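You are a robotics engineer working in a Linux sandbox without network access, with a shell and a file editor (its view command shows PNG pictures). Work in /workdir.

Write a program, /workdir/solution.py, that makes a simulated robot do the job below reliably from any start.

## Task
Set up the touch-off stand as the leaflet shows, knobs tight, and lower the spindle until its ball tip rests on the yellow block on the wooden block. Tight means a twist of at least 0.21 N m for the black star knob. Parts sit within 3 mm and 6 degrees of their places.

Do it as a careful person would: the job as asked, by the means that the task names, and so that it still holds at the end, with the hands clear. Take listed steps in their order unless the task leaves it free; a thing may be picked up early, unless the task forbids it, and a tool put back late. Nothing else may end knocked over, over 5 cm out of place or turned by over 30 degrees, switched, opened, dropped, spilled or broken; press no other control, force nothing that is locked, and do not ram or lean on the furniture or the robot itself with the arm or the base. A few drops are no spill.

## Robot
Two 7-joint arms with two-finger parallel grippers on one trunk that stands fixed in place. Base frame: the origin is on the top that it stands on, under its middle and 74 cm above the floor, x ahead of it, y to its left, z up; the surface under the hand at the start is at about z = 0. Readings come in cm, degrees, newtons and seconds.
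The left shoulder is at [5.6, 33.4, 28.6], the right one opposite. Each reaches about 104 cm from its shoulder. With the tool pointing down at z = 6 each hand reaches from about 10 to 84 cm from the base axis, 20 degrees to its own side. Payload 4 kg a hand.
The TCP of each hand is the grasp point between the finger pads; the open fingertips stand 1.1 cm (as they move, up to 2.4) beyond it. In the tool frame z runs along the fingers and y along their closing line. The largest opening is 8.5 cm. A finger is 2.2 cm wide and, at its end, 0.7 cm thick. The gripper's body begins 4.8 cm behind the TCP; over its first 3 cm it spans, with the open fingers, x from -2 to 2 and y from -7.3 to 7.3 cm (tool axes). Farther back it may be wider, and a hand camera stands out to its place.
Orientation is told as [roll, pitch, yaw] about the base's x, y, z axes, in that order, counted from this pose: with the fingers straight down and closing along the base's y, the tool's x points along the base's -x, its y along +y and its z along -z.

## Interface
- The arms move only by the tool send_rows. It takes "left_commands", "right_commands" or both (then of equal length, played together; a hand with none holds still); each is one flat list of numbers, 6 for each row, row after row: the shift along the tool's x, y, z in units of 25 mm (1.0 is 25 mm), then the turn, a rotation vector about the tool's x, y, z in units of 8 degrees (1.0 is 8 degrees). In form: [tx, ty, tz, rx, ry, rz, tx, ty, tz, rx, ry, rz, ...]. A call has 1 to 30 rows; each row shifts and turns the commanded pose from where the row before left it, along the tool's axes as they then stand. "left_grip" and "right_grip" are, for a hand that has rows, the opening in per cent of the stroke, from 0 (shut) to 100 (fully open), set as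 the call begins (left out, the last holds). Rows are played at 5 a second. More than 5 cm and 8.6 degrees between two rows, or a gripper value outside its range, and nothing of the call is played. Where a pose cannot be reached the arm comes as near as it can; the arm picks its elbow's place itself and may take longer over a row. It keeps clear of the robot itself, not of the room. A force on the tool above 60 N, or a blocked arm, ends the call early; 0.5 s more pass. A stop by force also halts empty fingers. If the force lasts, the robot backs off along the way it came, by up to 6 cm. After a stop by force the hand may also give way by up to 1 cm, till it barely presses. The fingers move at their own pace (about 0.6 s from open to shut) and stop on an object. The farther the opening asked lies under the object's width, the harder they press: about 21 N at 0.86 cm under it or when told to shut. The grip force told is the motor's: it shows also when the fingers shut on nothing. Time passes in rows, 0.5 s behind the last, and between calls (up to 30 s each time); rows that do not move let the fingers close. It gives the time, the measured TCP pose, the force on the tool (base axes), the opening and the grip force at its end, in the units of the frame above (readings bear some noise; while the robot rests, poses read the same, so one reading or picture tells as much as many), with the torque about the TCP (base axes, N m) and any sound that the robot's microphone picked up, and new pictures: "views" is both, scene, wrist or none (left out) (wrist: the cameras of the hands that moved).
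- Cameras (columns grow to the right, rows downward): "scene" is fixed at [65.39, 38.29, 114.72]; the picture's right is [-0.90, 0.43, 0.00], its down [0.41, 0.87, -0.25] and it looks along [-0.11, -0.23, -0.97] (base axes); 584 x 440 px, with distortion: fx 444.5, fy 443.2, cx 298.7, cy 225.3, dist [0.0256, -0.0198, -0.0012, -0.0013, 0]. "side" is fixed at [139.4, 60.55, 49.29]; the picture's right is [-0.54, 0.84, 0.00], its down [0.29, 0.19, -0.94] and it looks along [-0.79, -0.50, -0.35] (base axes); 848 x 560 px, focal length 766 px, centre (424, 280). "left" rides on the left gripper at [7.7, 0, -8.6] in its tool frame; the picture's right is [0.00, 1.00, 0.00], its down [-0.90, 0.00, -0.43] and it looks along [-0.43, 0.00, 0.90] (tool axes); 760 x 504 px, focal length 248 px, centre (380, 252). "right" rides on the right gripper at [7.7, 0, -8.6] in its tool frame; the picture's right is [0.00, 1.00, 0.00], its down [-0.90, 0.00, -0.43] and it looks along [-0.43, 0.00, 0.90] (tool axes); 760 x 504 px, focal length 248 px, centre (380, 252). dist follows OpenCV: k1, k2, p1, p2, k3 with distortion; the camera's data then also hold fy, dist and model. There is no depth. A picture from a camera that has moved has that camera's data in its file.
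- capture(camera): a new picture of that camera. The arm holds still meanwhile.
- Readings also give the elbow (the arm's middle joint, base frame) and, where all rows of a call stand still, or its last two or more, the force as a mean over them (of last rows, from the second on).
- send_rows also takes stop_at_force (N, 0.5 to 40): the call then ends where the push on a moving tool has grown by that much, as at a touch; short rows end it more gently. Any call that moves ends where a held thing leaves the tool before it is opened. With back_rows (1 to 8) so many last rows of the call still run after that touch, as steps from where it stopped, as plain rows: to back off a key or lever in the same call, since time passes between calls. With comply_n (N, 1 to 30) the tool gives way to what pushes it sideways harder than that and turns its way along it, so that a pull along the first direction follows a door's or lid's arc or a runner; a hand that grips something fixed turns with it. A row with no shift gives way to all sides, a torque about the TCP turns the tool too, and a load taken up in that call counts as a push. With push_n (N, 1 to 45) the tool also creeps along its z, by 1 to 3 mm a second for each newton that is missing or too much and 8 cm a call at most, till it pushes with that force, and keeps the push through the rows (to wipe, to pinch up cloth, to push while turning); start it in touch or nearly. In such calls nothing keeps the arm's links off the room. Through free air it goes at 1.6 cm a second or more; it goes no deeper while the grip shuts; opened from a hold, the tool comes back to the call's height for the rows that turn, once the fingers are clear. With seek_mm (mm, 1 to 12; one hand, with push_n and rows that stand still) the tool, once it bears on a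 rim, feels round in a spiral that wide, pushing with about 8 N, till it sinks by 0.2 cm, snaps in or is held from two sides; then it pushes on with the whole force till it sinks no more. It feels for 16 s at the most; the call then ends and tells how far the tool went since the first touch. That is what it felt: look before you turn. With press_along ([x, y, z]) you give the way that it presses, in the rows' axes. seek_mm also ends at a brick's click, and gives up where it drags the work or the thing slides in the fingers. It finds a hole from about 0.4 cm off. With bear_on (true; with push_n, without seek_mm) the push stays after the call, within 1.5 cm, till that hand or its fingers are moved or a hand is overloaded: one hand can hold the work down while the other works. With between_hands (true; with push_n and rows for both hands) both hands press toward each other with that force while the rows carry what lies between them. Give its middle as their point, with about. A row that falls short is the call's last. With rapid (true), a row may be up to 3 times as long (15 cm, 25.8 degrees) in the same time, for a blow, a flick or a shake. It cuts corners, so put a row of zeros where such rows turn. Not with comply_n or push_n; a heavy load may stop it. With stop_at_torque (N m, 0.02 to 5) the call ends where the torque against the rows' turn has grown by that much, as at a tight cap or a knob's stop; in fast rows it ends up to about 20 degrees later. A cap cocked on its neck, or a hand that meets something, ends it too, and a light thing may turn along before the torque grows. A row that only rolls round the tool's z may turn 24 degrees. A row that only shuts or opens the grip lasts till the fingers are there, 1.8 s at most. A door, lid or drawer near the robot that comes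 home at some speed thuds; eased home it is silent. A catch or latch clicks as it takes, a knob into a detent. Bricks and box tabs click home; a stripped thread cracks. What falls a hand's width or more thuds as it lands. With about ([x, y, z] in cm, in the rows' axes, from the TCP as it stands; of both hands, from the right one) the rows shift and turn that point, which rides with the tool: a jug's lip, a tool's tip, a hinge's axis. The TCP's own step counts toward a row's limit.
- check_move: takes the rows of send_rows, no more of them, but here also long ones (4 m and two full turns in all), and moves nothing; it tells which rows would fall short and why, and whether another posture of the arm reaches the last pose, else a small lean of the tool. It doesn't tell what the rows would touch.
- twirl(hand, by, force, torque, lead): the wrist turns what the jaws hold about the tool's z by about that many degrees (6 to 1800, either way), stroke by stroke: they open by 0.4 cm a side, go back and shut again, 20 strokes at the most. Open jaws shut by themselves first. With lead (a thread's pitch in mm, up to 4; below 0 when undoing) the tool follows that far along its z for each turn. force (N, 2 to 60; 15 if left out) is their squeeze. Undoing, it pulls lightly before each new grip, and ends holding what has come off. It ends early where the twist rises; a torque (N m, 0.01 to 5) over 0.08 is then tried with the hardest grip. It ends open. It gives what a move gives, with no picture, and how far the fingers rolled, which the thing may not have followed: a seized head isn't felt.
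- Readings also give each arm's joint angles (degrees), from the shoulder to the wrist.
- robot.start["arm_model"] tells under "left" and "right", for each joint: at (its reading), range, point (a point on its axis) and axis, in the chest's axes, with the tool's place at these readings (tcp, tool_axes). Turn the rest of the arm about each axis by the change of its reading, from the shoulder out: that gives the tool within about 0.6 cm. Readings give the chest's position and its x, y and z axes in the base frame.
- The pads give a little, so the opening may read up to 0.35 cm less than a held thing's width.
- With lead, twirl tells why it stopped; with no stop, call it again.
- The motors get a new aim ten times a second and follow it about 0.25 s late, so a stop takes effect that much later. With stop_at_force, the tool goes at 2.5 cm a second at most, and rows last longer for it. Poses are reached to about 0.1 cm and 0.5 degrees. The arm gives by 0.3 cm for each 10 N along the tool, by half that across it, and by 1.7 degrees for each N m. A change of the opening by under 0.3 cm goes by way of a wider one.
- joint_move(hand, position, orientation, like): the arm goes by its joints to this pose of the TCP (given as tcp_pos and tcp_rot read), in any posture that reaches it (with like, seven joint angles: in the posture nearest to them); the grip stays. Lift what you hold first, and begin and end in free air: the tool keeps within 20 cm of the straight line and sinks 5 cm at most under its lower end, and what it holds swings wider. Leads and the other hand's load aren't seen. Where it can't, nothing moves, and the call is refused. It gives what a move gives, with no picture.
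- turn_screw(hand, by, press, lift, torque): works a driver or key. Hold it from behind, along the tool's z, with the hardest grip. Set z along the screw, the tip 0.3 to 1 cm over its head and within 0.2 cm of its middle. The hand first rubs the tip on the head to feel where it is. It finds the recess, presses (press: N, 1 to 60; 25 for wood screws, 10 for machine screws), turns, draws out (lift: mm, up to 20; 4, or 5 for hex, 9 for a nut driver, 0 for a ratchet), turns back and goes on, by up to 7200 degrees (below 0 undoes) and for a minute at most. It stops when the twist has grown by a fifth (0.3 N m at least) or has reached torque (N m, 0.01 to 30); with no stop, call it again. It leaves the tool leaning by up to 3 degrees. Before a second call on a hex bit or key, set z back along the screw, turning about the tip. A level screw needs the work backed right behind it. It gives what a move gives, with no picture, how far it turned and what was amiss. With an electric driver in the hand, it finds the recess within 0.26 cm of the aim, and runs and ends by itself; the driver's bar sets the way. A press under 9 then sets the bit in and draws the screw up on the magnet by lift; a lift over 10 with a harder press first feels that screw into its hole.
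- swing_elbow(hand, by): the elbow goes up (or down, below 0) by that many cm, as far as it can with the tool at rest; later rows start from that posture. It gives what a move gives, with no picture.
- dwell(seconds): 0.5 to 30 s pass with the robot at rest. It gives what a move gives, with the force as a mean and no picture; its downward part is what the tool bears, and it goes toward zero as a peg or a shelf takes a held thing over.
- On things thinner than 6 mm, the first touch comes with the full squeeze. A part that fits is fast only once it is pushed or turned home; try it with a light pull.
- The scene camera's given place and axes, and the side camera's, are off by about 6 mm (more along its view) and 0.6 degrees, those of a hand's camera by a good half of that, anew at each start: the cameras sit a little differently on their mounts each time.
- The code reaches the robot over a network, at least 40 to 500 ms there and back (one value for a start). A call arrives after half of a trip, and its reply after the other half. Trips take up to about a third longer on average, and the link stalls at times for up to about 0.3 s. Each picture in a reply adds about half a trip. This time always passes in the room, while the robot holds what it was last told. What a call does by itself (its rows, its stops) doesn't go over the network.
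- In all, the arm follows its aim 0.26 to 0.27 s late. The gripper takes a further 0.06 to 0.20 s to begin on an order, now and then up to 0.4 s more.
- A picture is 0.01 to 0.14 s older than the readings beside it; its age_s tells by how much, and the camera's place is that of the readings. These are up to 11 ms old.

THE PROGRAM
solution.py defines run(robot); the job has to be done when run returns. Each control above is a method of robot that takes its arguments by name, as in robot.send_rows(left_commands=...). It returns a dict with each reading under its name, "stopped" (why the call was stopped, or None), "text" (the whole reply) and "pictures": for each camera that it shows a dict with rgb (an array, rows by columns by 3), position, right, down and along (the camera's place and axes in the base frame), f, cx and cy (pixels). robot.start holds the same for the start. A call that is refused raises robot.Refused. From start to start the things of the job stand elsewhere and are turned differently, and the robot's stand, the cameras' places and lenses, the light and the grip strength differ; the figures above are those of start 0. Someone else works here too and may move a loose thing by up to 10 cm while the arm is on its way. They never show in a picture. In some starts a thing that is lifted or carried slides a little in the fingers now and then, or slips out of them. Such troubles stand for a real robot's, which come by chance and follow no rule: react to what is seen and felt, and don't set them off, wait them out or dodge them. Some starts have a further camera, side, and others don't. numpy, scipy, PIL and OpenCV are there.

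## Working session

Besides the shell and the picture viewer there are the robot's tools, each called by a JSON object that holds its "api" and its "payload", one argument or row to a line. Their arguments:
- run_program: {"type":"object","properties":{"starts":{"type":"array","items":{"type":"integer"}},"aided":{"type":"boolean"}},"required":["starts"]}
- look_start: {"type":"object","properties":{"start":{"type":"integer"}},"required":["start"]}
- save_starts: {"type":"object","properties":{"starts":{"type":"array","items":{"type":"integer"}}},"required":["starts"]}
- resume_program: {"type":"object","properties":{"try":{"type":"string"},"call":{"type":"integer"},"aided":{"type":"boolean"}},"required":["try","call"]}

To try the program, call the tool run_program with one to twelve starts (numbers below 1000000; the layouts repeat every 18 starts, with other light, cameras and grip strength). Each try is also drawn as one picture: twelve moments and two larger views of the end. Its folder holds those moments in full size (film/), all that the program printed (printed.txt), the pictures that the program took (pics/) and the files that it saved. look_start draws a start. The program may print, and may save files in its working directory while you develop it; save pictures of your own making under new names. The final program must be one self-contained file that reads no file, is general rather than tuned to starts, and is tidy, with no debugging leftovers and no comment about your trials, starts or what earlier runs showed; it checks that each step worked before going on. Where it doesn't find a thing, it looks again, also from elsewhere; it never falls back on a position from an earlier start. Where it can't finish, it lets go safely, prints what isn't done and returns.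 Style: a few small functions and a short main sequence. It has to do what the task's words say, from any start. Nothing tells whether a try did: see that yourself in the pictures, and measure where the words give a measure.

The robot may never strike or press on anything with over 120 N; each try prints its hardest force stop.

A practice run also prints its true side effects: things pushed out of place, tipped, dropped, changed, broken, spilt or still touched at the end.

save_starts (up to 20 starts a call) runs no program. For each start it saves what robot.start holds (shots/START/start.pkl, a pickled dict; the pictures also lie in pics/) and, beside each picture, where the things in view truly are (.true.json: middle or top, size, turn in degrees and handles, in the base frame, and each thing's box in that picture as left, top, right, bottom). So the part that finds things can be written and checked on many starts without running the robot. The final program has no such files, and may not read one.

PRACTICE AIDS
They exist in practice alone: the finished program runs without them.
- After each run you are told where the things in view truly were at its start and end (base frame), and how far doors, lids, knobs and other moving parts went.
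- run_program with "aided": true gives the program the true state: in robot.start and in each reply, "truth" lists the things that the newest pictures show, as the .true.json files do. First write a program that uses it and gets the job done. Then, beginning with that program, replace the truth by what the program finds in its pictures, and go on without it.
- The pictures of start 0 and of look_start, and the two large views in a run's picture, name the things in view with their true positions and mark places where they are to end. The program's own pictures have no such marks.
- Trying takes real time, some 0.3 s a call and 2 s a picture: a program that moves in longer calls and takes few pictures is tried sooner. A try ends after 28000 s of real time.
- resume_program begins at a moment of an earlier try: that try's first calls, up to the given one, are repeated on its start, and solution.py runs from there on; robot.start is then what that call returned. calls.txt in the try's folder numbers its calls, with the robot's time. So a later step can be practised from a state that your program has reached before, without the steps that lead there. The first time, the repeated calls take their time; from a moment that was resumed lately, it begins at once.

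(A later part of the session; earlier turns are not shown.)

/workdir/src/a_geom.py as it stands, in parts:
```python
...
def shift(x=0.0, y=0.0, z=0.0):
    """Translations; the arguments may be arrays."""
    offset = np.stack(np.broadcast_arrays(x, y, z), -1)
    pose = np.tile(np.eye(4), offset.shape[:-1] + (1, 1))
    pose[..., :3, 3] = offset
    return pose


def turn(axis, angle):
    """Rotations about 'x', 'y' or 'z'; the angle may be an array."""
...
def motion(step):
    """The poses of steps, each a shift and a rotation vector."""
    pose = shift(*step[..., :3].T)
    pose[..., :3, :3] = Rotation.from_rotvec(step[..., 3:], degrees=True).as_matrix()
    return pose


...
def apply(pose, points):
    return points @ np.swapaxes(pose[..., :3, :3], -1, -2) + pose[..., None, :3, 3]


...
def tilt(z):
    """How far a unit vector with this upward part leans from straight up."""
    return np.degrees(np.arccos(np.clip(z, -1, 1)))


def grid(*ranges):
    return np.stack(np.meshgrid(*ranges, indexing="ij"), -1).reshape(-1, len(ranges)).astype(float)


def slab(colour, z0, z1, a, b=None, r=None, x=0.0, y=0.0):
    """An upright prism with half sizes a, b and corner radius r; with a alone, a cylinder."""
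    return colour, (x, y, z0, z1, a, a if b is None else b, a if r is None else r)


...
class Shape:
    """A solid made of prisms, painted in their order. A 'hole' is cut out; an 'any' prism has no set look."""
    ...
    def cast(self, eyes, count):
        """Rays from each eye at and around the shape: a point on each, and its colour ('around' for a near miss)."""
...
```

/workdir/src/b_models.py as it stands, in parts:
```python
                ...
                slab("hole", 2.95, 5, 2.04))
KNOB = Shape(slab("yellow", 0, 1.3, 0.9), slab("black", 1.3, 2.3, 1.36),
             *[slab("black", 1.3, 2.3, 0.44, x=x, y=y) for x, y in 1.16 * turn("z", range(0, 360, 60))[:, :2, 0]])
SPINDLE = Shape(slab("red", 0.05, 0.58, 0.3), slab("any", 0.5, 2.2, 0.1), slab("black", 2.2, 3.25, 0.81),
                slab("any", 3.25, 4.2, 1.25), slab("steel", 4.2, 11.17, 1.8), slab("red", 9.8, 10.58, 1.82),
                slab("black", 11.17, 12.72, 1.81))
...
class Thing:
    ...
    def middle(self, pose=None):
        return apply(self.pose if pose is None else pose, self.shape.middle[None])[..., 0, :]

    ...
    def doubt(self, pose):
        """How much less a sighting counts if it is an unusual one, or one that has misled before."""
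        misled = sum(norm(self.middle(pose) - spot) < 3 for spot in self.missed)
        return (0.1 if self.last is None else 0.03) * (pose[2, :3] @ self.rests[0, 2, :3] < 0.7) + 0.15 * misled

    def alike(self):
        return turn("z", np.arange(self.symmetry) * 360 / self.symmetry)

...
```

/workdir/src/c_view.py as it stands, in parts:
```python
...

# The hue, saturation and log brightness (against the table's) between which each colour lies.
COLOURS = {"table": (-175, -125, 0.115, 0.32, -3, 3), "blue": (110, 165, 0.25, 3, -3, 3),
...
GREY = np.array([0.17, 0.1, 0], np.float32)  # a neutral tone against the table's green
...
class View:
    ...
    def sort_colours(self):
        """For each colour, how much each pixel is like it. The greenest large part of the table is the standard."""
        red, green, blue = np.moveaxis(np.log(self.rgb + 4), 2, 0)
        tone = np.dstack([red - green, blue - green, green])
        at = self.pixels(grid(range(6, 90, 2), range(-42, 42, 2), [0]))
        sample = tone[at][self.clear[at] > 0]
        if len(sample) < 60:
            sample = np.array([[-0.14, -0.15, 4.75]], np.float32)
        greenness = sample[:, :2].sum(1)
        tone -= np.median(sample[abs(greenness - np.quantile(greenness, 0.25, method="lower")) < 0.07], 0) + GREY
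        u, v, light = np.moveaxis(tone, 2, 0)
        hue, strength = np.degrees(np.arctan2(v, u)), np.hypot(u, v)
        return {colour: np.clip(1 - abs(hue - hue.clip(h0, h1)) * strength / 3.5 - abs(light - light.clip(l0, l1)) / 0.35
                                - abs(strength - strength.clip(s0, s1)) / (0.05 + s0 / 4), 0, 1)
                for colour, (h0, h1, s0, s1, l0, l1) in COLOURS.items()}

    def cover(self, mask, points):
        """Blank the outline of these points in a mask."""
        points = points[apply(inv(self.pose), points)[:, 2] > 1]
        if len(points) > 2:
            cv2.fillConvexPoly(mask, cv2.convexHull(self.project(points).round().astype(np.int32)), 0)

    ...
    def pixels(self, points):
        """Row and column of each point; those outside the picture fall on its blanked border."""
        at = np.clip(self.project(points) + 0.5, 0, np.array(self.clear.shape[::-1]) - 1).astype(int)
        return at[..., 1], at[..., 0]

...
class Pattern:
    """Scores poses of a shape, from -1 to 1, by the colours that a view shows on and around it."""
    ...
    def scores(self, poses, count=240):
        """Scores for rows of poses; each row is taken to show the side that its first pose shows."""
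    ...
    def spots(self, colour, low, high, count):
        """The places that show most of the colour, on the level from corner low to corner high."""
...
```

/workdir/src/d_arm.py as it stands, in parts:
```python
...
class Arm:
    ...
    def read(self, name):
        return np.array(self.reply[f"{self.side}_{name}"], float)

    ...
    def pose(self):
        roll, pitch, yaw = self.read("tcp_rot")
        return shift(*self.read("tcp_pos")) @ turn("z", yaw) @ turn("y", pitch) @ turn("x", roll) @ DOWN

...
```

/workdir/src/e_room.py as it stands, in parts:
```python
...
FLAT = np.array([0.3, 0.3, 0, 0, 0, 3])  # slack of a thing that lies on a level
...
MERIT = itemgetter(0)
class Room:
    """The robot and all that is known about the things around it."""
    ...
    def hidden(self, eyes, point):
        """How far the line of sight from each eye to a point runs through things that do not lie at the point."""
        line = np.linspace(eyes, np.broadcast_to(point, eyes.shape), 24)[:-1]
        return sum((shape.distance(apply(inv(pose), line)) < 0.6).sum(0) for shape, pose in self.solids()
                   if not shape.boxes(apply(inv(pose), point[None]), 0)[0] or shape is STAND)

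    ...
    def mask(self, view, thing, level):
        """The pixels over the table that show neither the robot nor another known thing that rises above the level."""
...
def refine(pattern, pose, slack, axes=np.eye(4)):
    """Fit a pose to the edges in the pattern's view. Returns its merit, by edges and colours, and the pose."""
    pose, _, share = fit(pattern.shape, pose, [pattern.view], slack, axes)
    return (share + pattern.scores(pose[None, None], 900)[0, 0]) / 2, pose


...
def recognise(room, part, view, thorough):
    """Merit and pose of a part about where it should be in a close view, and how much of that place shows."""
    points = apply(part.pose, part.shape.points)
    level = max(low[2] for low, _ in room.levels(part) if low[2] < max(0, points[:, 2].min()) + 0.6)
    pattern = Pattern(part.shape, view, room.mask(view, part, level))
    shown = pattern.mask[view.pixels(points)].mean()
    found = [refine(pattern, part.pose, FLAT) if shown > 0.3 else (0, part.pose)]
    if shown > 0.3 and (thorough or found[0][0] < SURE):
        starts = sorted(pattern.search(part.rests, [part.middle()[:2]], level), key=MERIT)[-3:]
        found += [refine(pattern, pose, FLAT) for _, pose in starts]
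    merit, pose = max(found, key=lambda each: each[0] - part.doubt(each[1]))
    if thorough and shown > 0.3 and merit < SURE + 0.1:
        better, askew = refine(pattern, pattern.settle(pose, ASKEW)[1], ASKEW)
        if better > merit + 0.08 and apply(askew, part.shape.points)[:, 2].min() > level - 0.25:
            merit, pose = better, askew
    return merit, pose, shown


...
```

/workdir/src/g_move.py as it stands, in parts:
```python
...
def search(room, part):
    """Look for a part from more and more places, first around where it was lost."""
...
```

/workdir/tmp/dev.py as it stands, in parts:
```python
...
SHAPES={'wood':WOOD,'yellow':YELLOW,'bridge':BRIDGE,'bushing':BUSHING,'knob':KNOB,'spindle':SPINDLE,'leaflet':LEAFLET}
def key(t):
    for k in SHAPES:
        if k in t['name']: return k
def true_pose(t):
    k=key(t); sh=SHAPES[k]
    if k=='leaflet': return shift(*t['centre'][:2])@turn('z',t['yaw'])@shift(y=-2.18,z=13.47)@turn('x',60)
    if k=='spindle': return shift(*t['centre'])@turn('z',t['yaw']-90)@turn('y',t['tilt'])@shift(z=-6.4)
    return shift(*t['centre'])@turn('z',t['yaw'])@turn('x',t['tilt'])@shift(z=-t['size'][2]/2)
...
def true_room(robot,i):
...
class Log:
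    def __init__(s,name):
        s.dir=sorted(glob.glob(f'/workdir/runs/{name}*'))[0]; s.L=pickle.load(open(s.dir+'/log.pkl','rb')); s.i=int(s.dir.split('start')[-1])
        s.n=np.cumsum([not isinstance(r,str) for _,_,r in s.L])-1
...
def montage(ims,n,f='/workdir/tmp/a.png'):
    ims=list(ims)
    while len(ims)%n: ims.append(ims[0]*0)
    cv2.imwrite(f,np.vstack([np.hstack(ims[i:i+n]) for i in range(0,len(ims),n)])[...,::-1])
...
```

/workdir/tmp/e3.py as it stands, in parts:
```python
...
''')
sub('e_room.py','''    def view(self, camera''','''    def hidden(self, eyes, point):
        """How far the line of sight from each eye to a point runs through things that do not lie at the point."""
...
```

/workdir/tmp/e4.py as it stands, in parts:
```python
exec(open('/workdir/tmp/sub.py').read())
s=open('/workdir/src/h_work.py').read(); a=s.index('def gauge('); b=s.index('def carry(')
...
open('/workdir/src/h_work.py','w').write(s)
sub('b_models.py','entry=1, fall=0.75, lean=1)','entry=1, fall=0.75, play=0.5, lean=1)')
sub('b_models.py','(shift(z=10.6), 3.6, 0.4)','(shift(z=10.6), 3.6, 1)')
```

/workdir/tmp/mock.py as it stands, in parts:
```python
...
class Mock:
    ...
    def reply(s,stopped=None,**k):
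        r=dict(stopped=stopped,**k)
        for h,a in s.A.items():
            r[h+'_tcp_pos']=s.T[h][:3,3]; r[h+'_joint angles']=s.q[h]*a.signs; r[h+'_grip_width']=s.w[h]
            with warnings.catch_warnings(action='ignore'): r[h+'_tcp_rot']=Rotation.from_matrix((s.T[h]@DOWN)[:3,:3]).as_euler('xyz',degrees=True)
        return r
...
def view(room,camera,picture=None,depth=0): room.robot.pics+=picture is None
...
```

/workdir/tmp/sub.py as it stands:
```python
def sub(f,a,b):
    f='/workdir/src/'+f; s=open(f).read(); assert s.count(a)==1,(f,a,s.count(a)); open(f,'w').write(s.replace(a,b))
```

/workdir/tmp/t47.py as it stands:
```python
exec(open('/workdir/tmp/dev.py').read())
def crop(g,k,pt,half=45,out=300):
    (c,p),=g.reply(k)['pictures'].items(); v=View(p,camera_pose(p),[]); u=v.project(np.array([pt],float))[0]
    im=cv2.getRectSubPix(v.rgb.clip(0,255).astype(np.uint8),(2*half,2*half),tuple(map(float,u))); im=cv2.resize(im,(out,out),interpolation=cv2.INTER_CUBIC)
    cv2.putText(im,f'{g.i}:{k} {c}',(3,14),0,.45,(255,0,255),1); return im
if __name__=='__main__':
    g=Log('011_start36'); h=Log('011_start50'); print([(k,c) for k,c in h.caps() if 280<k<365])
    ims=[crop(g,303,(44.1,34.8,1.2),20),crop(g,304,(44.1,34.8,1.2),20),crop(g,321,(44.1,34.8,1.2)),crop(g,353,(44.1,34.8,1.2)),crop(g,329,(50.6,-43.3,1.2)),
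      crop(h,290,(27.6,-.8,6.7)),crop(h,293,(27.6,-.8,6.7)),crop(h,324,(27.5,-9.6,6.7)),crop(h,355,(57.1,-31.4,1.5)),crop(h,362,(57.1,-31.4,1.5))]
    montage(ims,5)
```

View /workdir/tmp/a.png

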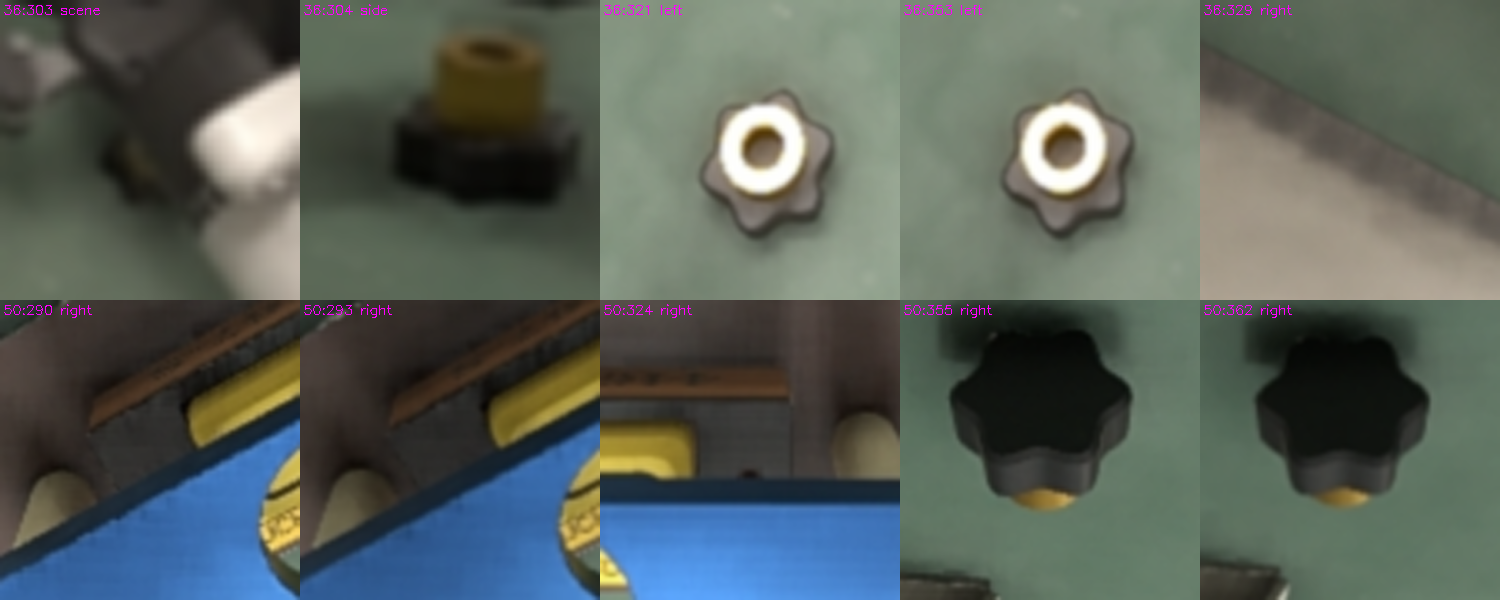

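```bash
cd /workdir && export OMP_NUM_THREADS=1 OPENBLAS_NUM_THREADS=1 && cat > tmp/ds.py <<'E'
# dataset of captures with the true state
exec(open('/workdir/tmp/dev.py').read())
import os,re
def info(name):
    """calibration from printed.txt"""
    g=Log(name); t=open(g.dir+'/printed.txt').read(); mounts={}; stand=None
    for m in re.finditer(r'calibrated (\w+) (\[.*?\]) \[(.*?)\]',t):
        stand=motion(np.array(eval(m[2]))); mounts[m[1]]=motion(np.array(m[3].split(),float))
    tb=re.search(r'stock (\[\[.*?\]\])',t); return g,stand,mounts,np.array(eval(tb[1]))
RUNS=[os.path.basename(d) for p in ('009','010','011') for d in sorted(glob.glob(f'/workdir/runs/{p}_*'))]
def pose_of(t):
    sh=SHAPES[key(t)]
    if key(t) in('leaflet',): return true_pose(t)
    return true_pose(t)
if __name__=='__main__':
    out=[]
    for name in RUNS:
        g=Log(name+'/'[:0]) if 0 else None
        d='/workdir/runs/'+name; L=pickle.load(open(d+'/log.pkl','rb'))
        for k,l in enumerate(L):
            if l[0]!='capture' or isinstance(l[2],str): continue
            (c,p),=l[2]['pictures'].items()
            for t in l[2].get('truth') or []:
                if key(t)=='knob' and t['centre'][2]<3.2: out.append((name,k,c,t['tilt'],round(float(norm(np.array(t['centre'])-p['position']))),t['centre']))
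    pickle.dump(out,open('/workdir/tmp/knobs.pkl','wb'))
    import collections
    print(collections.Counter((c if c in('scene','side') else 'near' if d<35 else 'far',round(tl/30)*30) for _,_,c,tl,d,_ in out))
E
python3 tmp/ds.py; sed -i "s#s.dir=sorted(glob.glob(f'/workdir/runs/{name}\*'))\[0\]#s.dir=sorted(glob.glob(f'/workdir/runs/{name}*'),key=len)[0]#" tmp/dev.py
cat > tmp/t48.py <<'E'
s=open('/workdir/tmp/t47.py').read(); exec(s[:s.index("if __name__")])
D=pickle.load(open('/workdir/tmp/knobs.pkl','rb')); G={}; ims=[]; seen=set()
for name,k,c,tl,d,ctr in sorted(D,key=lambda e:(round(e[3]/30),e[4])):
    tag=(name,round(ctr[0]),round(ctr[1]),d//8)
    if c in('scene','side') or d>24 or tag in seen: continue
    seen.add(tag); g=G.setdefault(name,None) or G.__setitem__(name,Log(name)) or G[name]
    ims.append(crop(g,k,ctr,int(248*3/d),125))
print(len(ims)); montage(ims[:120],12)
E
python3 tmp/t48.py
```

```text
Counter({('far', 0): 926, ('near', 0): 293, ('far', 90): 109, ('scene', 0): 105, ('side', 0): 105, ('far', 180): 82, ('near', 90): 46, ('near', 180): 42, ('scene', 90): 22, ('side', 90): 22, ('scene', 180): 22, ('side', 180): 22, ('near', 60): 14, ('far', 60): 9, ('scene', 60): 6, ('side', 60): 6})
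95
```

View /workdir/tmp/a.png

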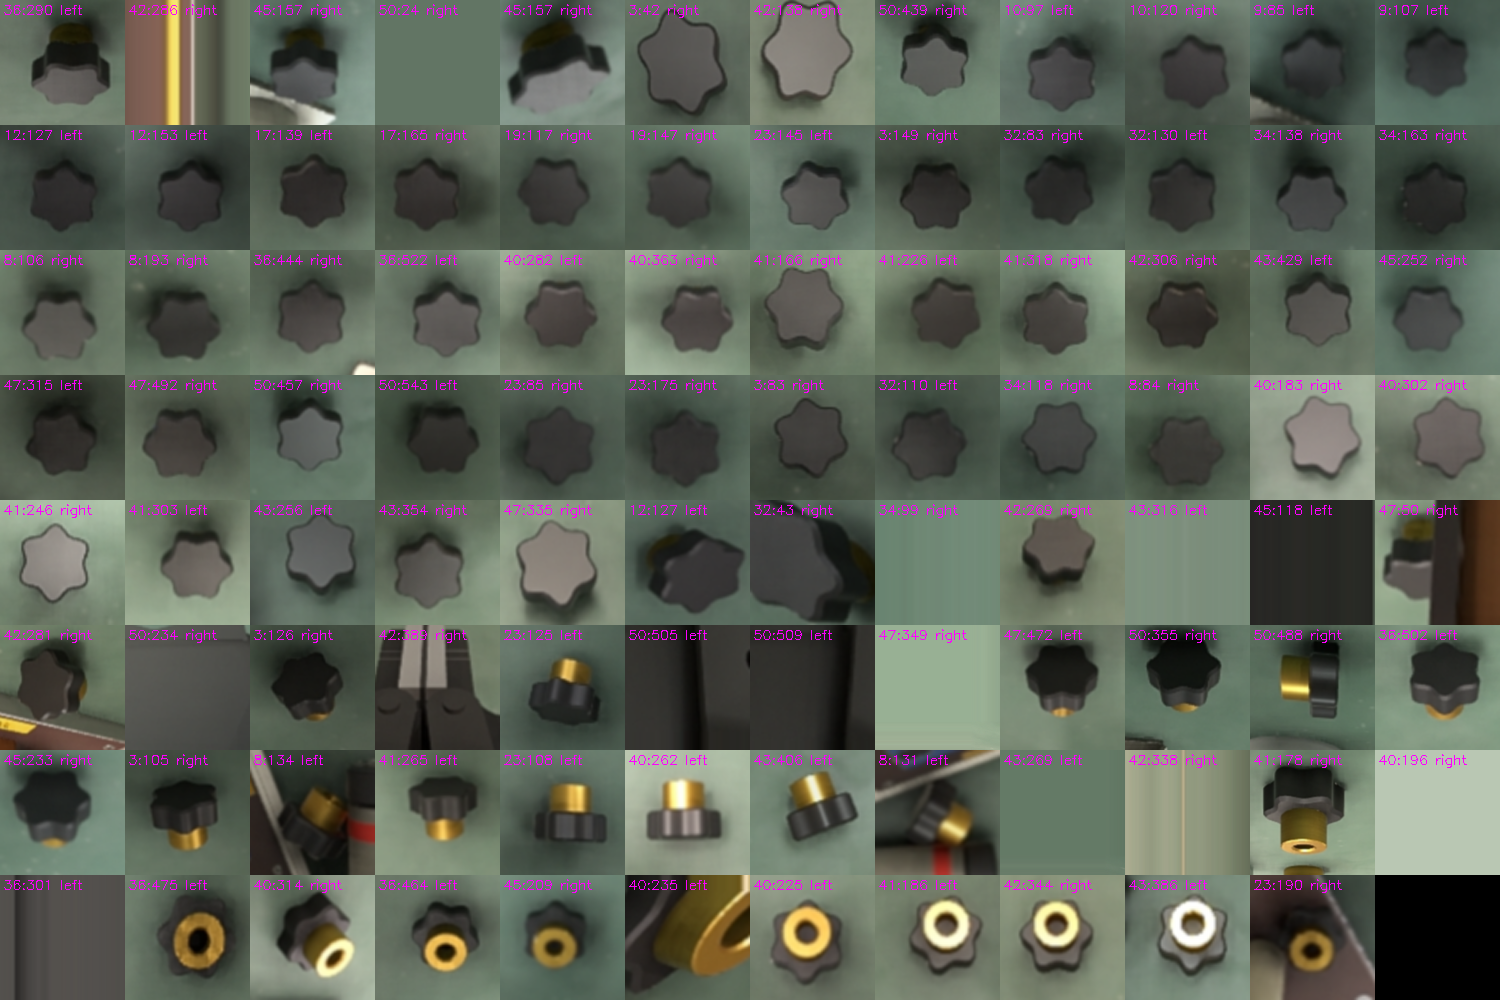

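```bash
cd /workdir && export OMP_NUM_THREADS=1 OPENBLAS_NUM_THREADS=1 && cat >> tmp/ds.py <<'E'
_I={}
def scene(name,k):
    """room with the true state at capture k, the view, and the true things"""
    if name not in _I: _I[name]=info(name)
    g,stand,mounts,table=_I[name]; g.start=g.reply(0); room=Room(g); base=true_room(g,g.i if g.i<36 else g.i%18)
    room.stand.pose,room.table,room.wall,room.leaflet.pose=stand,table,base.wall,base.leaflet.pose
    for a in room.arms: a.mount=mounts.get(a.side,a.mount); a.calibrated=True
    last={}
    for l in g.L[:k+1]:
        if isinstance(l[2],str): continue
        tt=l[2].get('truth') or []; kn=[t for t in tt if key(t)=='knob']
        for t in tt:
            if key(t) and key(t)!='knob': last[key(t)]=t
        if len(kn)==2: last['k0'],last['k1']=kn
        elif kn:
            j=min(('k0','k1'),key=lambda j: norm(np.subtract(last[j]['centre'],kn[0]['centre'])) if j in last else 20); last[j]=kn[0]
    true={}
    for p,j in zip(room.parts,('wood','yellow','bridge','k0','k1','bushing','spindle')):
        t=last.get(j)
        if t is None: continue
        true[p]=t; p.pose=true_pose(t)
        if p.shape is SPINDLE and g.i%18 in (0,1,14): p.pose=p.pose@shift(z=6.4)@turn('x',180)@shift(z=-6.4)
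        p.seated=any(norm(p.middle()-q.middle(stand@q.seat))<1 for q in room.parts if q.shape is p.shape)
    return room,g.view(room,k),true
E
cat > tmp/t49.py <<'E'
exec(open('/workdir/tmp/ds.py').read().replace("if __name__=='__main__'","if 0"))
D=pickle.load(open('/workdir/tmp/knobs.pkl','rb')); seen=set(); out=[]
def tones(v):
    red, green, blue = np.moveaxis(np.log(v.rgb + 4), 2, 0); tone = np.dstack([red - green, blue - green, green])
    at = v.pixels(grid(range(6, 90, 2), range(-42, 42, 2), [0])); sample = tone[at][v.clear[at] > 0]; gr=sample[:,:2].sum(1)
    return tone-np.median(sample[abs(gr - np.quantile(gr, 0.25, method="lower")) < 0.07], 0)-GREY
for name,k,c,tl,d,ctr in D:
    tag=(name,round(ctr[0]),round(ctr[1]),d//8)
    if c in('scene','side') or d>26 or tag in seen or 5<tl<175: continue
    room,v,true=scene(name,k); p=min([p for p in true if p.shape is KNOB],key=lambda p:norm(p.middle()-ctr))
    pts,col=KNOB.cast((inv(p.pose)@v.pose)[None,:3,3],600); at=v.pixels(apply(p.pose,pts[0]))
    if v.clear[at].mean()<.9: continue
    seen.add(tag); T=tones(v)[at]; row=f'{name[4:]:9s}{k:4d} {tl:3d}'
    for cl in('black','around','yellow'):
        if (col[0]==cl).sum()>15:
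            u,w,l=np.median(T[col[0]==cl],0); row+=f' | {cl[:2]} h{np.degrees(np.arctan2(w,u)):5.0f} s{np.hypot(u,w):.2f} l{l:5.2f}'+(f" t{v.likeness['table'][at][col[0]==cl].mean():.1f} b{v.likeness['black'][at][col[0]==cl].mean():.1f}" if cl!='yellow' else '')
    print(row)
E
python3 tmp/t49.py
```

```text
start10    97   0 | bl h  176 s0.01 l-0.68 t0.2 b0.8 | ar h -149 s0.21 l-0.29 t1.0 b0.0
start10   120   0 | bl h   87 s0.02 l-0.77 t0.2 b0.9 | ar h -149 s0.18 l-0.31 t1.0 b0.0
start9     85   0 | bl h  136 s0.01 l-0.76 t0.2 b0.9 | ar h -151 s0.18 l-0.60 t1.0 b0.0
start9     85   0 | bl h  171 s0.01 l-0.70 t0.3 b0.8 | ar h -151 s0.21 l-0.31 t1.0 b0.0
start12   127   0 | bl h  108 s0.02 l-0.62 t0.2 b0.8 | ar h -153 s0.22 l-0.02 t1.0 b0.0 | ye h  -88 s0.57 l-1.04
start12   127   0 | bl h   66 s0.01 l-0.80 t0.2 b0.9 | ar h -151 s0.20 l-0.37 t1.0 b0.0
start12   153   0 | bl h  134 s0.01 l-0.53 t0.2 b0.9 | ar h -151 s0.19 l-0.18 t1.0 b0.0
start17   139   0 | bl h   49 s0.01 l-1.01 t0.2 b0.9 | ar h -150 s0.20 l-0.40 t1.0 b0.0
start17   165   0 | bl h   95 s0.01 l-0.75 t0.2 b0.9 | ar h -150 s0.20 l-0.28 t1.0 b0.0
start19   117   0 | bl h   93 s0.02 l-0.74 t0.2 b0.9 | ar h -153 s0.18 l-0.31 t1.0 b0.0
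start19   147   0 | bl h   92 s0.02 l-0.72 t0.2 b0.9 | ar h -152 s0.19 l-0.25 t1.0 b0.0
start23    85   0 | bl h   70 s0.01 l-0.82 t0.1 b1.0 | ar h -148 s0.18 l-0.39 t1.0 b0.0
start23   145   0 | bl h -126 s0.01 l-0.54 t0.2 b0.8 | ar h -150 s0.19 l-0.25 t1.0 b0.0
start23   175   0 | bl h  -74 s0.00 l-0.91 t0.1 b0.9 | ar h -150 s0.21 l-0.42 t1.0 b0.0
start23   190 180 | bl h  -32 s0.10 l-1.40 t0.0 b0.5 | ar h  -19 s0.17 l-0.58 t0.1 b0.1 | ye h  -73 s0.79 l-0.29
start3     42   0 | bl h  125 s0.03 l-0.32 t0.2 b0.9 | ar h -155 s0.17 l-0.13 t1.0 b0.0
start3     83   0 | bl h   97 s0.03 l-0.53 t0.2 b0.9 | ar h -152 s0.17 l-0.26 t1.0 b0.0
start3    149   0 | bl h   97 s0.01 l-0.83 t0.2 b0.9 | ar h -149 s0.18 l-0.38 t1.0 b0.0
start32    43   0 | bl h   74 s0.03 l-0.54 t0.3 b0.8 | ar h -151 s0.17 l-0.11 t1.0 b0.0 | ye h  -85 s0.63 l-1.41
start32    83   0 | bl h   66 s0.00 l-0.97 t0.2 b0.9 | ar h -150 s0.18 l-0.45 t1.0 b0.0
start32   110   0 | bl h   21 s0.01 l-0.68 t0.1 b0.9 | ar h -151 s0.18 l-0.31 t1.0 b0.0
start32   130   0 | bl h   34 s0.02 l-0.70 t0.2 b0.9 | ar h -148 s0.18 l-0.22 t1.0 b0.0
start34    23   0 | bl h   54 s0.02 l-0.70 t0.2 b0.9 | ar h -151 s0.21 l-0.20 t1.0 b0.0
start34    94   0 | bl h   27 s0.01 l-0.43 t0.3 b0.8 | ar h -149 s0.18 l-0.15 t0.9 b0.1
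start34   118   0 | bl h   60 s0.02 l-0.56 t0.2 b0.8 | ar h -150 s0.16 l-0.24 t1.0 b0.0
start34   138   0 | bl h   92 s0.03 l-0.55 t0.2 b0.9 | ar h -150 s0.16 l-0.32 t1.0 b0.1
start8     84   0 | bl h -149 s0.02 l-0.88 t0.2 b0.9 | ar h -150 s0.21 l-0.50 t1.0 b0.0
start8    106   0 | bl h   50 s0.00 l-0.56 t0.2 b0.9 | ar h -146 s0.16 l-0.36 t1.0 b0.0
start8    193   0 | bl h  131 s0.01 l-0.84 t0.2 b0.9 | ar h -150 s0.18 l-0.28 t1.0 b0.0
start36   290   0 | bl h -152 s0.03 l-0.61 t0.4 b0.7 | ar h -152 s0.18 l-0.14 t1.0 b0.0 | ye h  -89 s1.09 l-1.38
start36   290   0 | bl h -109 s0.08 l-0.66 t0.3 b0.7 | ar h -144 s0.17 l-0.18 t0.6 b0.2 | ye h  -87 s0.98 l-1.13
start36   321 180 | bl h  -74 s0.07 l-0.29 t0.1 b0.8 | ar h -148 s0.13 l-0.05 t1.0 b0.3 | ye h -177 s0.02 l 0.47
start36   444   0 | bl h   60 s0.01 l-0.72 t0.2 b0.9 | ar h -150 s0.18 l-0.41 t1.0 b0.0
start36   475 180 | bl h  -98 s0.05 l-1.12 t0.2 b0.7 | ar h -146 s0.20 l-0.45 t1.0 b0.0 | ye h  -73 s0.82 l-0.32
start36   522   0 | bl h  132 s0.01 l-0.56 t0.2 b0.9 | ar h -150 s0.18 l-0.31 t1.0 b0.0
start40   183   0 | bl h -175 s0.02 l-0.17 t0.2 b0.9 | ar h -151 s0.17 l-0.00 t1.0 b0.0
start40   225 180 | bl h  -80 s0.04 l-0.58 t0.2 b0.6 | ar h -149 s0.17 l-0.15 t1.0 b0.0 | ye h  -80 s0.59 l 0.31
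start40   242 180 | bl h  -77 s0.05 l-0.81 t0.2 b0.6 | ar h -151 s0.19 l-0.15 t1.0 b0.0 | ye h  -74 s0.77 l 0.13
start40   282   0 | bl h   74 s0.01 l-0.75 t0.2 b0.9 | ar h -151 s0.20 l-0.22 t1.0 b0.0
start40   302   0 | bl h   95 s0.01 l-0.52 t0.1 b0.9 | ar h -147 s0.18 l-0.28 t1.0 b0.0
start40   314 180 | bl h -133 s0.07 l-1.08 t0.5 b0.6 | ar h -153 s0.19 l-0.11 t1.0 b0.0 | ye h  -83 s0.69 l-0.69
start40   363   0 | bl h   12 s0.00 l-0.89 t0.2 b0.9 | ar h -148 s0.20 l-0.34 t1.0 b0.0
start41   166   0 | bl h   96 s0.02 l-0.59 t0.2 b0.9 | ar h -148 s0.19 l-0.34 t1.0 b0.0
start41   178 180 | bl h -146 s0.14 l-1.18 t0.6 b0.4 | ar h -153 s0.22 l-0.09 t1.0 b0.0 | ye h  -84 s0.93 l-0.74
start41   186 180 | bl h  -95 s0.05 l-0.29 t0.2 b0.7 | ar h -152 s0.16 l-0.04 t1.0 b0.1 | ye h -101 s0.18 l 0.51
start41   226   0 | bl h   87 s0.02 l-0.74 t0.2 b0.9 | ar h -152 s0.19 l-0.22 t1.0 b0.0
start41   246   0 | bl h  177 s0.03 l-0.33 t0.2 b0.9 | ar h -150 s0.20 l-0.24 t1.0 b0.0
start41   303   0 | bl h  171 s0.02 l-0.46 t0.2 b0.8 | ar h -151 s0.19 l-0.19 t1.0 b0.0
start41   314   0 | bl h  174 s0.02 l-0.44 t0.2 b0.8 | ar h -153 s0.19 l-0.11 t1.0 b0.0
start42    25   0 | bl h -136 s0.01 l-0.36 t0.3 b0.8 | ar h -151 s0.18 l-0.06 t1.0 b0.0
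start42   138   0 | bl h  101 s0.02 l-0.45 t0.2 b0.8 | ar h -151 s0.19 l-0.03 t1.0 b0.0
start42   138   0 | bl h  130 s0.06 l-0.01 t0.1 b0.7 | ar h -159 s0.16 l 0.04 t1.0 b0.0
start42   262   0 | bl h   24 s0.02 l-0.41 t0.2 b0.8 | ar h -148 s0.17 l-0.03 t1.0 b0.0
start42   306   0 | bl h   40 s0.02 l-0.93 t0.2 b0.9 | ar h -150 s0.19 l-0.31 t1.0 b0.0
start42   344 180 | bl h -124 s0.04 l-0.42 t0.2 b0.7 | ar h -152 s0.16 l-0.05 t1.0 b0.0 | ye h -101 s0.25 l 0.42
start42   380 180 | bl h  -90 s0.03 l-0.53 t0.2 b0.8 | ar h -156 s0.15 l-0.01 t1.0 b0.1 | ye h  -89 s0.28 l 0.59
start43   256   0 | bl h  125 s0.05 l-0.14 t0.1 b0.9 | ar h -159 s0.16 l-0.08 t1.0 b0.0
start43   354   0 | bl h  131 s0.04 l-0.46 t0.2 b0.9 | ar h -155 s0.18 l-0.25 t1.0 b0.0
start43   386 180 | bl h  -89 s0.04 l-0.15 t0.2 b0.8 | ar h -156 s0.13 l-0.04 t1.0 b0.3 | ye h   27 s0.01 l 0.50
start43   429   0 | bl h   32 s0.00 l-0.51 t0.2 b0.9 | ar h -148 s0.18 l-0.26 t1.0 b0.0
start45   157   0 | bl h -155 s0.06 l-0.58 t0.5 b0.6 | ar h -148 s0.22 l-0.29 t0.9 b0.0 | ye h  -89 s0.85 l-1.40
start45   157   0 | bl h -144 s0.08 l-0.45 t0.5 b0.5 | ar h -150 s0.18 l-0.08 t1.0 b0.0 | ye h  -91 s0.89 l-1.53
start45   175 180 | bl h -137 s0.02 l-0.85 t0.3 b0.7 | ar h -151 s0.20 l-0.07 t1.0 b0.0 | ye h  -78 s0.78 l-0.19
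start45   252   0 | bl h  125 s0.01 l-0.57 t0.2 b0.9 | ar h -149 s0.20 l-0.25 t1.0 b0.0
start47    35   0 | bl h -151 s0.17 l-1.33 t0.9 b0.1 | ar h -154 s0.32 l-0.28 t0.6 b0.0 | ye h -100 s0.61 l-1.02
start47    50   0 | bl h -142 s0.16 l-1.65 t0.9 b0.2 | ar h -148 s0.34 l-0.65 t0.5 b0.0 | ye h  -97 s0.75 l-1.32
start47   335   0 | bl h  145 s0.01 l-0.10 t0.1 b0.9 | ar h -152 s0.16 l 0.02 t1.0 b0.0
start47   492   0 | bl h   32 s0.00 l-0.71 t0.2 b0.8 | ar h -150 s0.19 l-0.35 t1.0 b0.0
start50    98   0 | bl h   88 s0.03 l-0.53 t0.3 b0.8 | ar h -153 s0.18 l-0.03 t1.0 b0.0
start50   222   0 | bl h  165 s0.01 l-0.86 t0.3 b0.7 | ar h -153 s0.21 l-0.26 t1.0 b0.0 | ye h  -87 s0.76 l-1.40
start50   439   0 | bl h   92 s0.01 l-0.32 t0.2 b0.8 | ar h -150 s0.16 l-0.17 t1.0 b0.0
start50   457   0 | bl h  123 s0.03 l-0.19 t0.2 b0.9 | ar h -153 s0.16 l-0.08 t1.0 b0.1
start50   543   0 | bl h -135 s0.02 l-0.88 t0.3 b0.8 | ar h -149 s0.22 l-0.38 t1.0 b0.0
```

```bash
cd /workdir && export OMP_NUM_THREADS=1 OPENBLAS_NUM_THREADS=1 && cat > tmp/kb.py <<'E'
exec(open('/workdir/tmp/ds.py').read().replace("if __name__=='__main__'","if 0"))
from multiprocessing import Pool
D=pickle.load(open('/workdir/tmp/knobs.pkl','rb')); seen=set(); C=[]
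for name,k,c,tl,d,ctr in D:
    tag=(name,round(ctr[0]),round(ctr[1]),d//5 if tl else 0)
    if c in('scene','side') or d>36 or tag in seen or (not tl and d>24): continue
    seen.add(tag); C.append((name,k,tl,d,ctr))
NEG=[('011_start50',290,(27.6,-.88,6.65)),('011_start50',324,(27.5,-9.5,6.65)),('011_start36',329,(50.5,-43.4,1.15)),('011_start36',345,(60,-43.5,1.15)),('011_start36',337,(50.5,10.5,14.8))]
def one(a):
    name,k,tl,d,ctr=a; R=np.random.default_rng(k)
    room,v,true=scene(name,k); p=min([p for p in true if p.shape is KNOB],key=lambda p:norm(p.middle()-ctr))
    for q in room.parts:
        if q is not p and q.pose is not None and not q.seated and q.middle()[2]>7: q.pose=None
    at=v.pixels(apply(p.pose,KNOB.points))
    if v.clear[at].mean()<.9 or room.hidden(v.pose[None,:3,3],p.middle())[0]>0: return
    lvl=1.4*(ctr[2]>2.3); p.pose=shift(*(ctr[:2]+R.normal(0,.9,2)),lvl)@turn('z',R.random()*360)@p.rests[R.integers(4)]; p.last=p.middle() if tl else None
    t0=time.process_time(); merit,pose,shown=recognise(room,p,v,True); pat=Pattern(KNOB,v,room.mask(v,p,lvl))
    err=norm(p.middle(pose)-ctr); terr=abs(tilt(pose[2,2])-tl)
    return (tl,merit,err,terr,f"{name[4:]:8s} {k:3d} d{d} tilt {tl:3d} -> {tilt(pose[2,2]):3.0f} merit {merit:.2f} col {pat.scores(pose[None,None],900)[0,0]:.2f} err {err:.2f} shown {shown:.2f} cpu {time.process_time()-t0:.1f}")
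if __name__=='__main__':
    with Pool(2) as P: out=[r for r in P.map(one,C,4) if r]
    for r in sorted(out):
        if r[1]<.62 or r[2]>.35 or r[3]>12 or '-a' in sys.argv: print(r[4])
    for lo,hi in((0,30),(30,78),(78,120),(120,181)):
        m=np.array([r[1:4] for r in out if lo<=r[0]<hi]); print(lo,len(m),'merit q',np.quantile(m[:,0],[0,.1,.5]),'err q',np.quantile(m[:,1],[.5,.9,1]),'wrong rest',(m[:,2]>12).sum())
E
time python3 tmp/kb.py
```

```text
start45  157 d18 tilt   0 ->   0 merit 0.38 col 0.52 err 0.31 shown 1.00 cpu 1.7
start12  127 d24 tilt   0 ->  65 merit 0.57 col 0.69 err 0.66 shown 1.00 cpu 1.2
start42  138 d21 tilt   0 ->   0 merit 0.58 col 0.73 err 0.11 shown 1.00 cpu 1.5
start23  125 d21 tilt  65 ->  90 merit -0.11 col -0.27 err 3.21 shown 1.00 cpu 0.9
start23  108 d21 tilt  90 ->   0 merit -0.10 col -0.34 err 2.64 shown 1.00 cpu 0.9
start50  355 d16 tilt  90 ->  90 merit 0.47 col 0.26 err 0.19 shown 1.00 cpu 0.9
start36  502 d17 tilt  90 ->  90 merit 0.53 col 0.69 err 0.40 shown 1.00 cpu 1.4
start50  333 d29 tilt  90 ->  90 merit 0.59 col 0.64 err 0.07 shown 1.00 cpu 1.0
start3   105 d19 tilt  90 ->  90 merit 0.59 col 0.66 err 0.25 shown 1.00 cpu 2.1
start41  206 d18 tilt  90 ->  90 merit 0.61 col 0.42 err 0.14 shown 1.00 cpu 1.8
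start8     7 d35 tilt  91 ->  90 merit 0.52 col 0.51 err 0.09 shown 0.63 cpu 2.0
start8    10 d30 tilt  91 ->  90 merit 0.59 col 0.68 err 0.06 shown 0.52 cpu 1.5
start8   131 d24 tilt  91 ->  90 merit 0.59 col 0.66 err 0.08 shown 0.68 cpu 1.5
start41  178 d11 tilt 180 -> 180 merit 0.52 col 0.65 err 0.40 shown 0.98 cpu 1.2
start23  190 d24 tilt 180 -> 180 merit 0.59 col 0.66 err 0.15 shown 0.97 cpu 2.0
start41  186 d22 tilt 180 -> 180 merit 0.61 col 0.51 err 0.09 shown 1.00 cpu 2.4
start36  475 d17 tilt 180 -> 179 merit 0.81 col 0.83 err 0.42 shown 1.00 cpu 1.2
0 47 merit q [0.38 0.64 0.74] err q [0.08 0.15 0.66] wrong rest 1
30 4 merit q [-0.11  0.14  0.73] err q [0.16 2.3  3.21] wrong rest 1
78 22 merit q [-0.1   0.52  0.64] err q [0.15 0.25 2.64] wrong rest 1
120 16 merit q [0.52 0.6  0.7 ] err q [0.11 0.3  0.42] wrong rest 0
real	1m26.251s
user	2m32.495s
sys	0m6.780s
```

```bash
cd /workdir && export OMP_NUM_THREADS=1 OPENBLAS_NUM_THREADS=1 && python3 - <<'E'
exec(open('tmp/sub.py').read())
s=open('src/c_view.py').read()
a=s.index("# The hue, saturation"); b=s.index("GREY = ")
s=s[:a]+'''# The ranges of hue, saturation and log brightness (against the table's) in which each colour lies.
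COLOURS = {"table": [(-175, -125, 0.115, 0.32, -1.1, 3)], "blue": [(110, 165, 0.25, 3, -3, 3)],
           "yellow": [(-100, -63, 0.36, 3, -3, 3)], "wood": [(-54, -25, 0.3, 0.9, -3, 3)],
           "red": [(-18, 8, 0.45, 3, -3, 3)], "plate": [(-22, 10, 0.11, 0.33, -3, 3)],
           "cream": [(-88, -58, 0.16, 0.29, -0.5, 3)], "steel": [(-180, 180, 0, 0.09, -3, 3)],
           "white": [(-180, 180, 0, 0.13, 0, 3)], "brass": [(-100, -63, 0.36, 3, -3, 3), (-180, 180, 0, 0.4, 0.45, 3)],
           "black": [(-180, 180, 0, 0.1, -4, -0.1), (-180, 180, 0, 0.3, -4, -1.5)]}
'''+s[b:]
a=s.index("        return {colour: np.clip(1 - abs(hue"); b=s.index("    def cover(")
s=s[:a]+'''        return {colour: np.max([1 - abs(hue - hue.clip(h0, h1)) * strength / 3.5 - abs(light - light.clip(l0, l1)) / 0.35
                                - abs(strength - strength.clip(s0, s1)) / (0.05 + s0 / 4)
                                for h0, h1, s0, s1, l0, l1 in ranges], 0, initial=0) for colour, ranges in COLOURS.items()}

'''+s[b:]
open('src/c_view.py','w').write(s)
sub('b_models.py','KNOB = Shape(slab("yellow", 0, 1.3, 0.9), slab("black", 1.3, 2.3, 1.36),','KNOB = Shape(slab("brass", 0, 1.3, 0.9), slab("black", 1.3, 2.3, 1.36), slab("hole", -1, 0.4, 0.42),')
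sub('e_room.py','''        starts = sorted(pattern.search(part.rests, [part.middle()[:2]], level), key=MERIT)[-3:]
''','''        spots = [part.middle()[:2], *pattern.spots(part.colour, part.middle() - [4, 4, 0], part.middle() + 4, 1)]
        starts = sorted(pattern.search(part.rests, spots, level), key=MERIT)[-4:]
''')
sub('e_room.py','''    merit, pose = max(found, key=lambda each: each[0] - part.doubt(each[1]))
''','''    merit, pose = max(found, key=lambda each: each[0] - part.doubt(each[1]))
    if thorough and part.shape is KNOB:
        merit, pose = max([(merit, pose)] + [refine(pattern, pose @ spin, FLAT) for spin in part.alike()[1:4]], key=MERIT)
''')
E
time python3 tmp/kb.py
```

```text
start50  333 d29 tilt  90 ->  90 merit 0.48 col 0.52 err 0.14 shown 1.00 cpu 3.3
start8     7 d35 tilt  91 ->  90 merit 0.52 col 0.52 err 0.08 shown 0.63 cpu 3.6
start8   134 d19 tilt  91 ->  90 merit 0.60 col 0.61 err 0.08 shown 0.92 cpu 2.6
start8   131 d24 tilt  91 ->  90 merit 0.61 col 0.62 err 0.08 shown 0.68 cpu 2.4
start23  190 d24 tilt 180 -> 180 merit 0.62 col 0.62 err 0.13 shown 0.97 cpu 2.4
start36  475 d17 tilt 180 -> 179 merit 0.81 col 0.85 err 0.42 shown 1.00 cpu 1.8
0 47 merit q [0.66 0.72 0.76] err q [0.07 0.13 0.21] wrong rest 0
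30 4 merit q [0.72 0.72 0.74] err q [0.08 0.15 0.17] wrong rest 0
78 22 merit q [0.48 0.6  0.75] err q [0.13 0.19 0.23] wrong rest 0
120 16 merit q [0.62 0.7  0.73] err q [0.11 0.15 0.42] wrong rest 0
real	2m8.474s
user	3m55.783s
sys	0m10.616s
```

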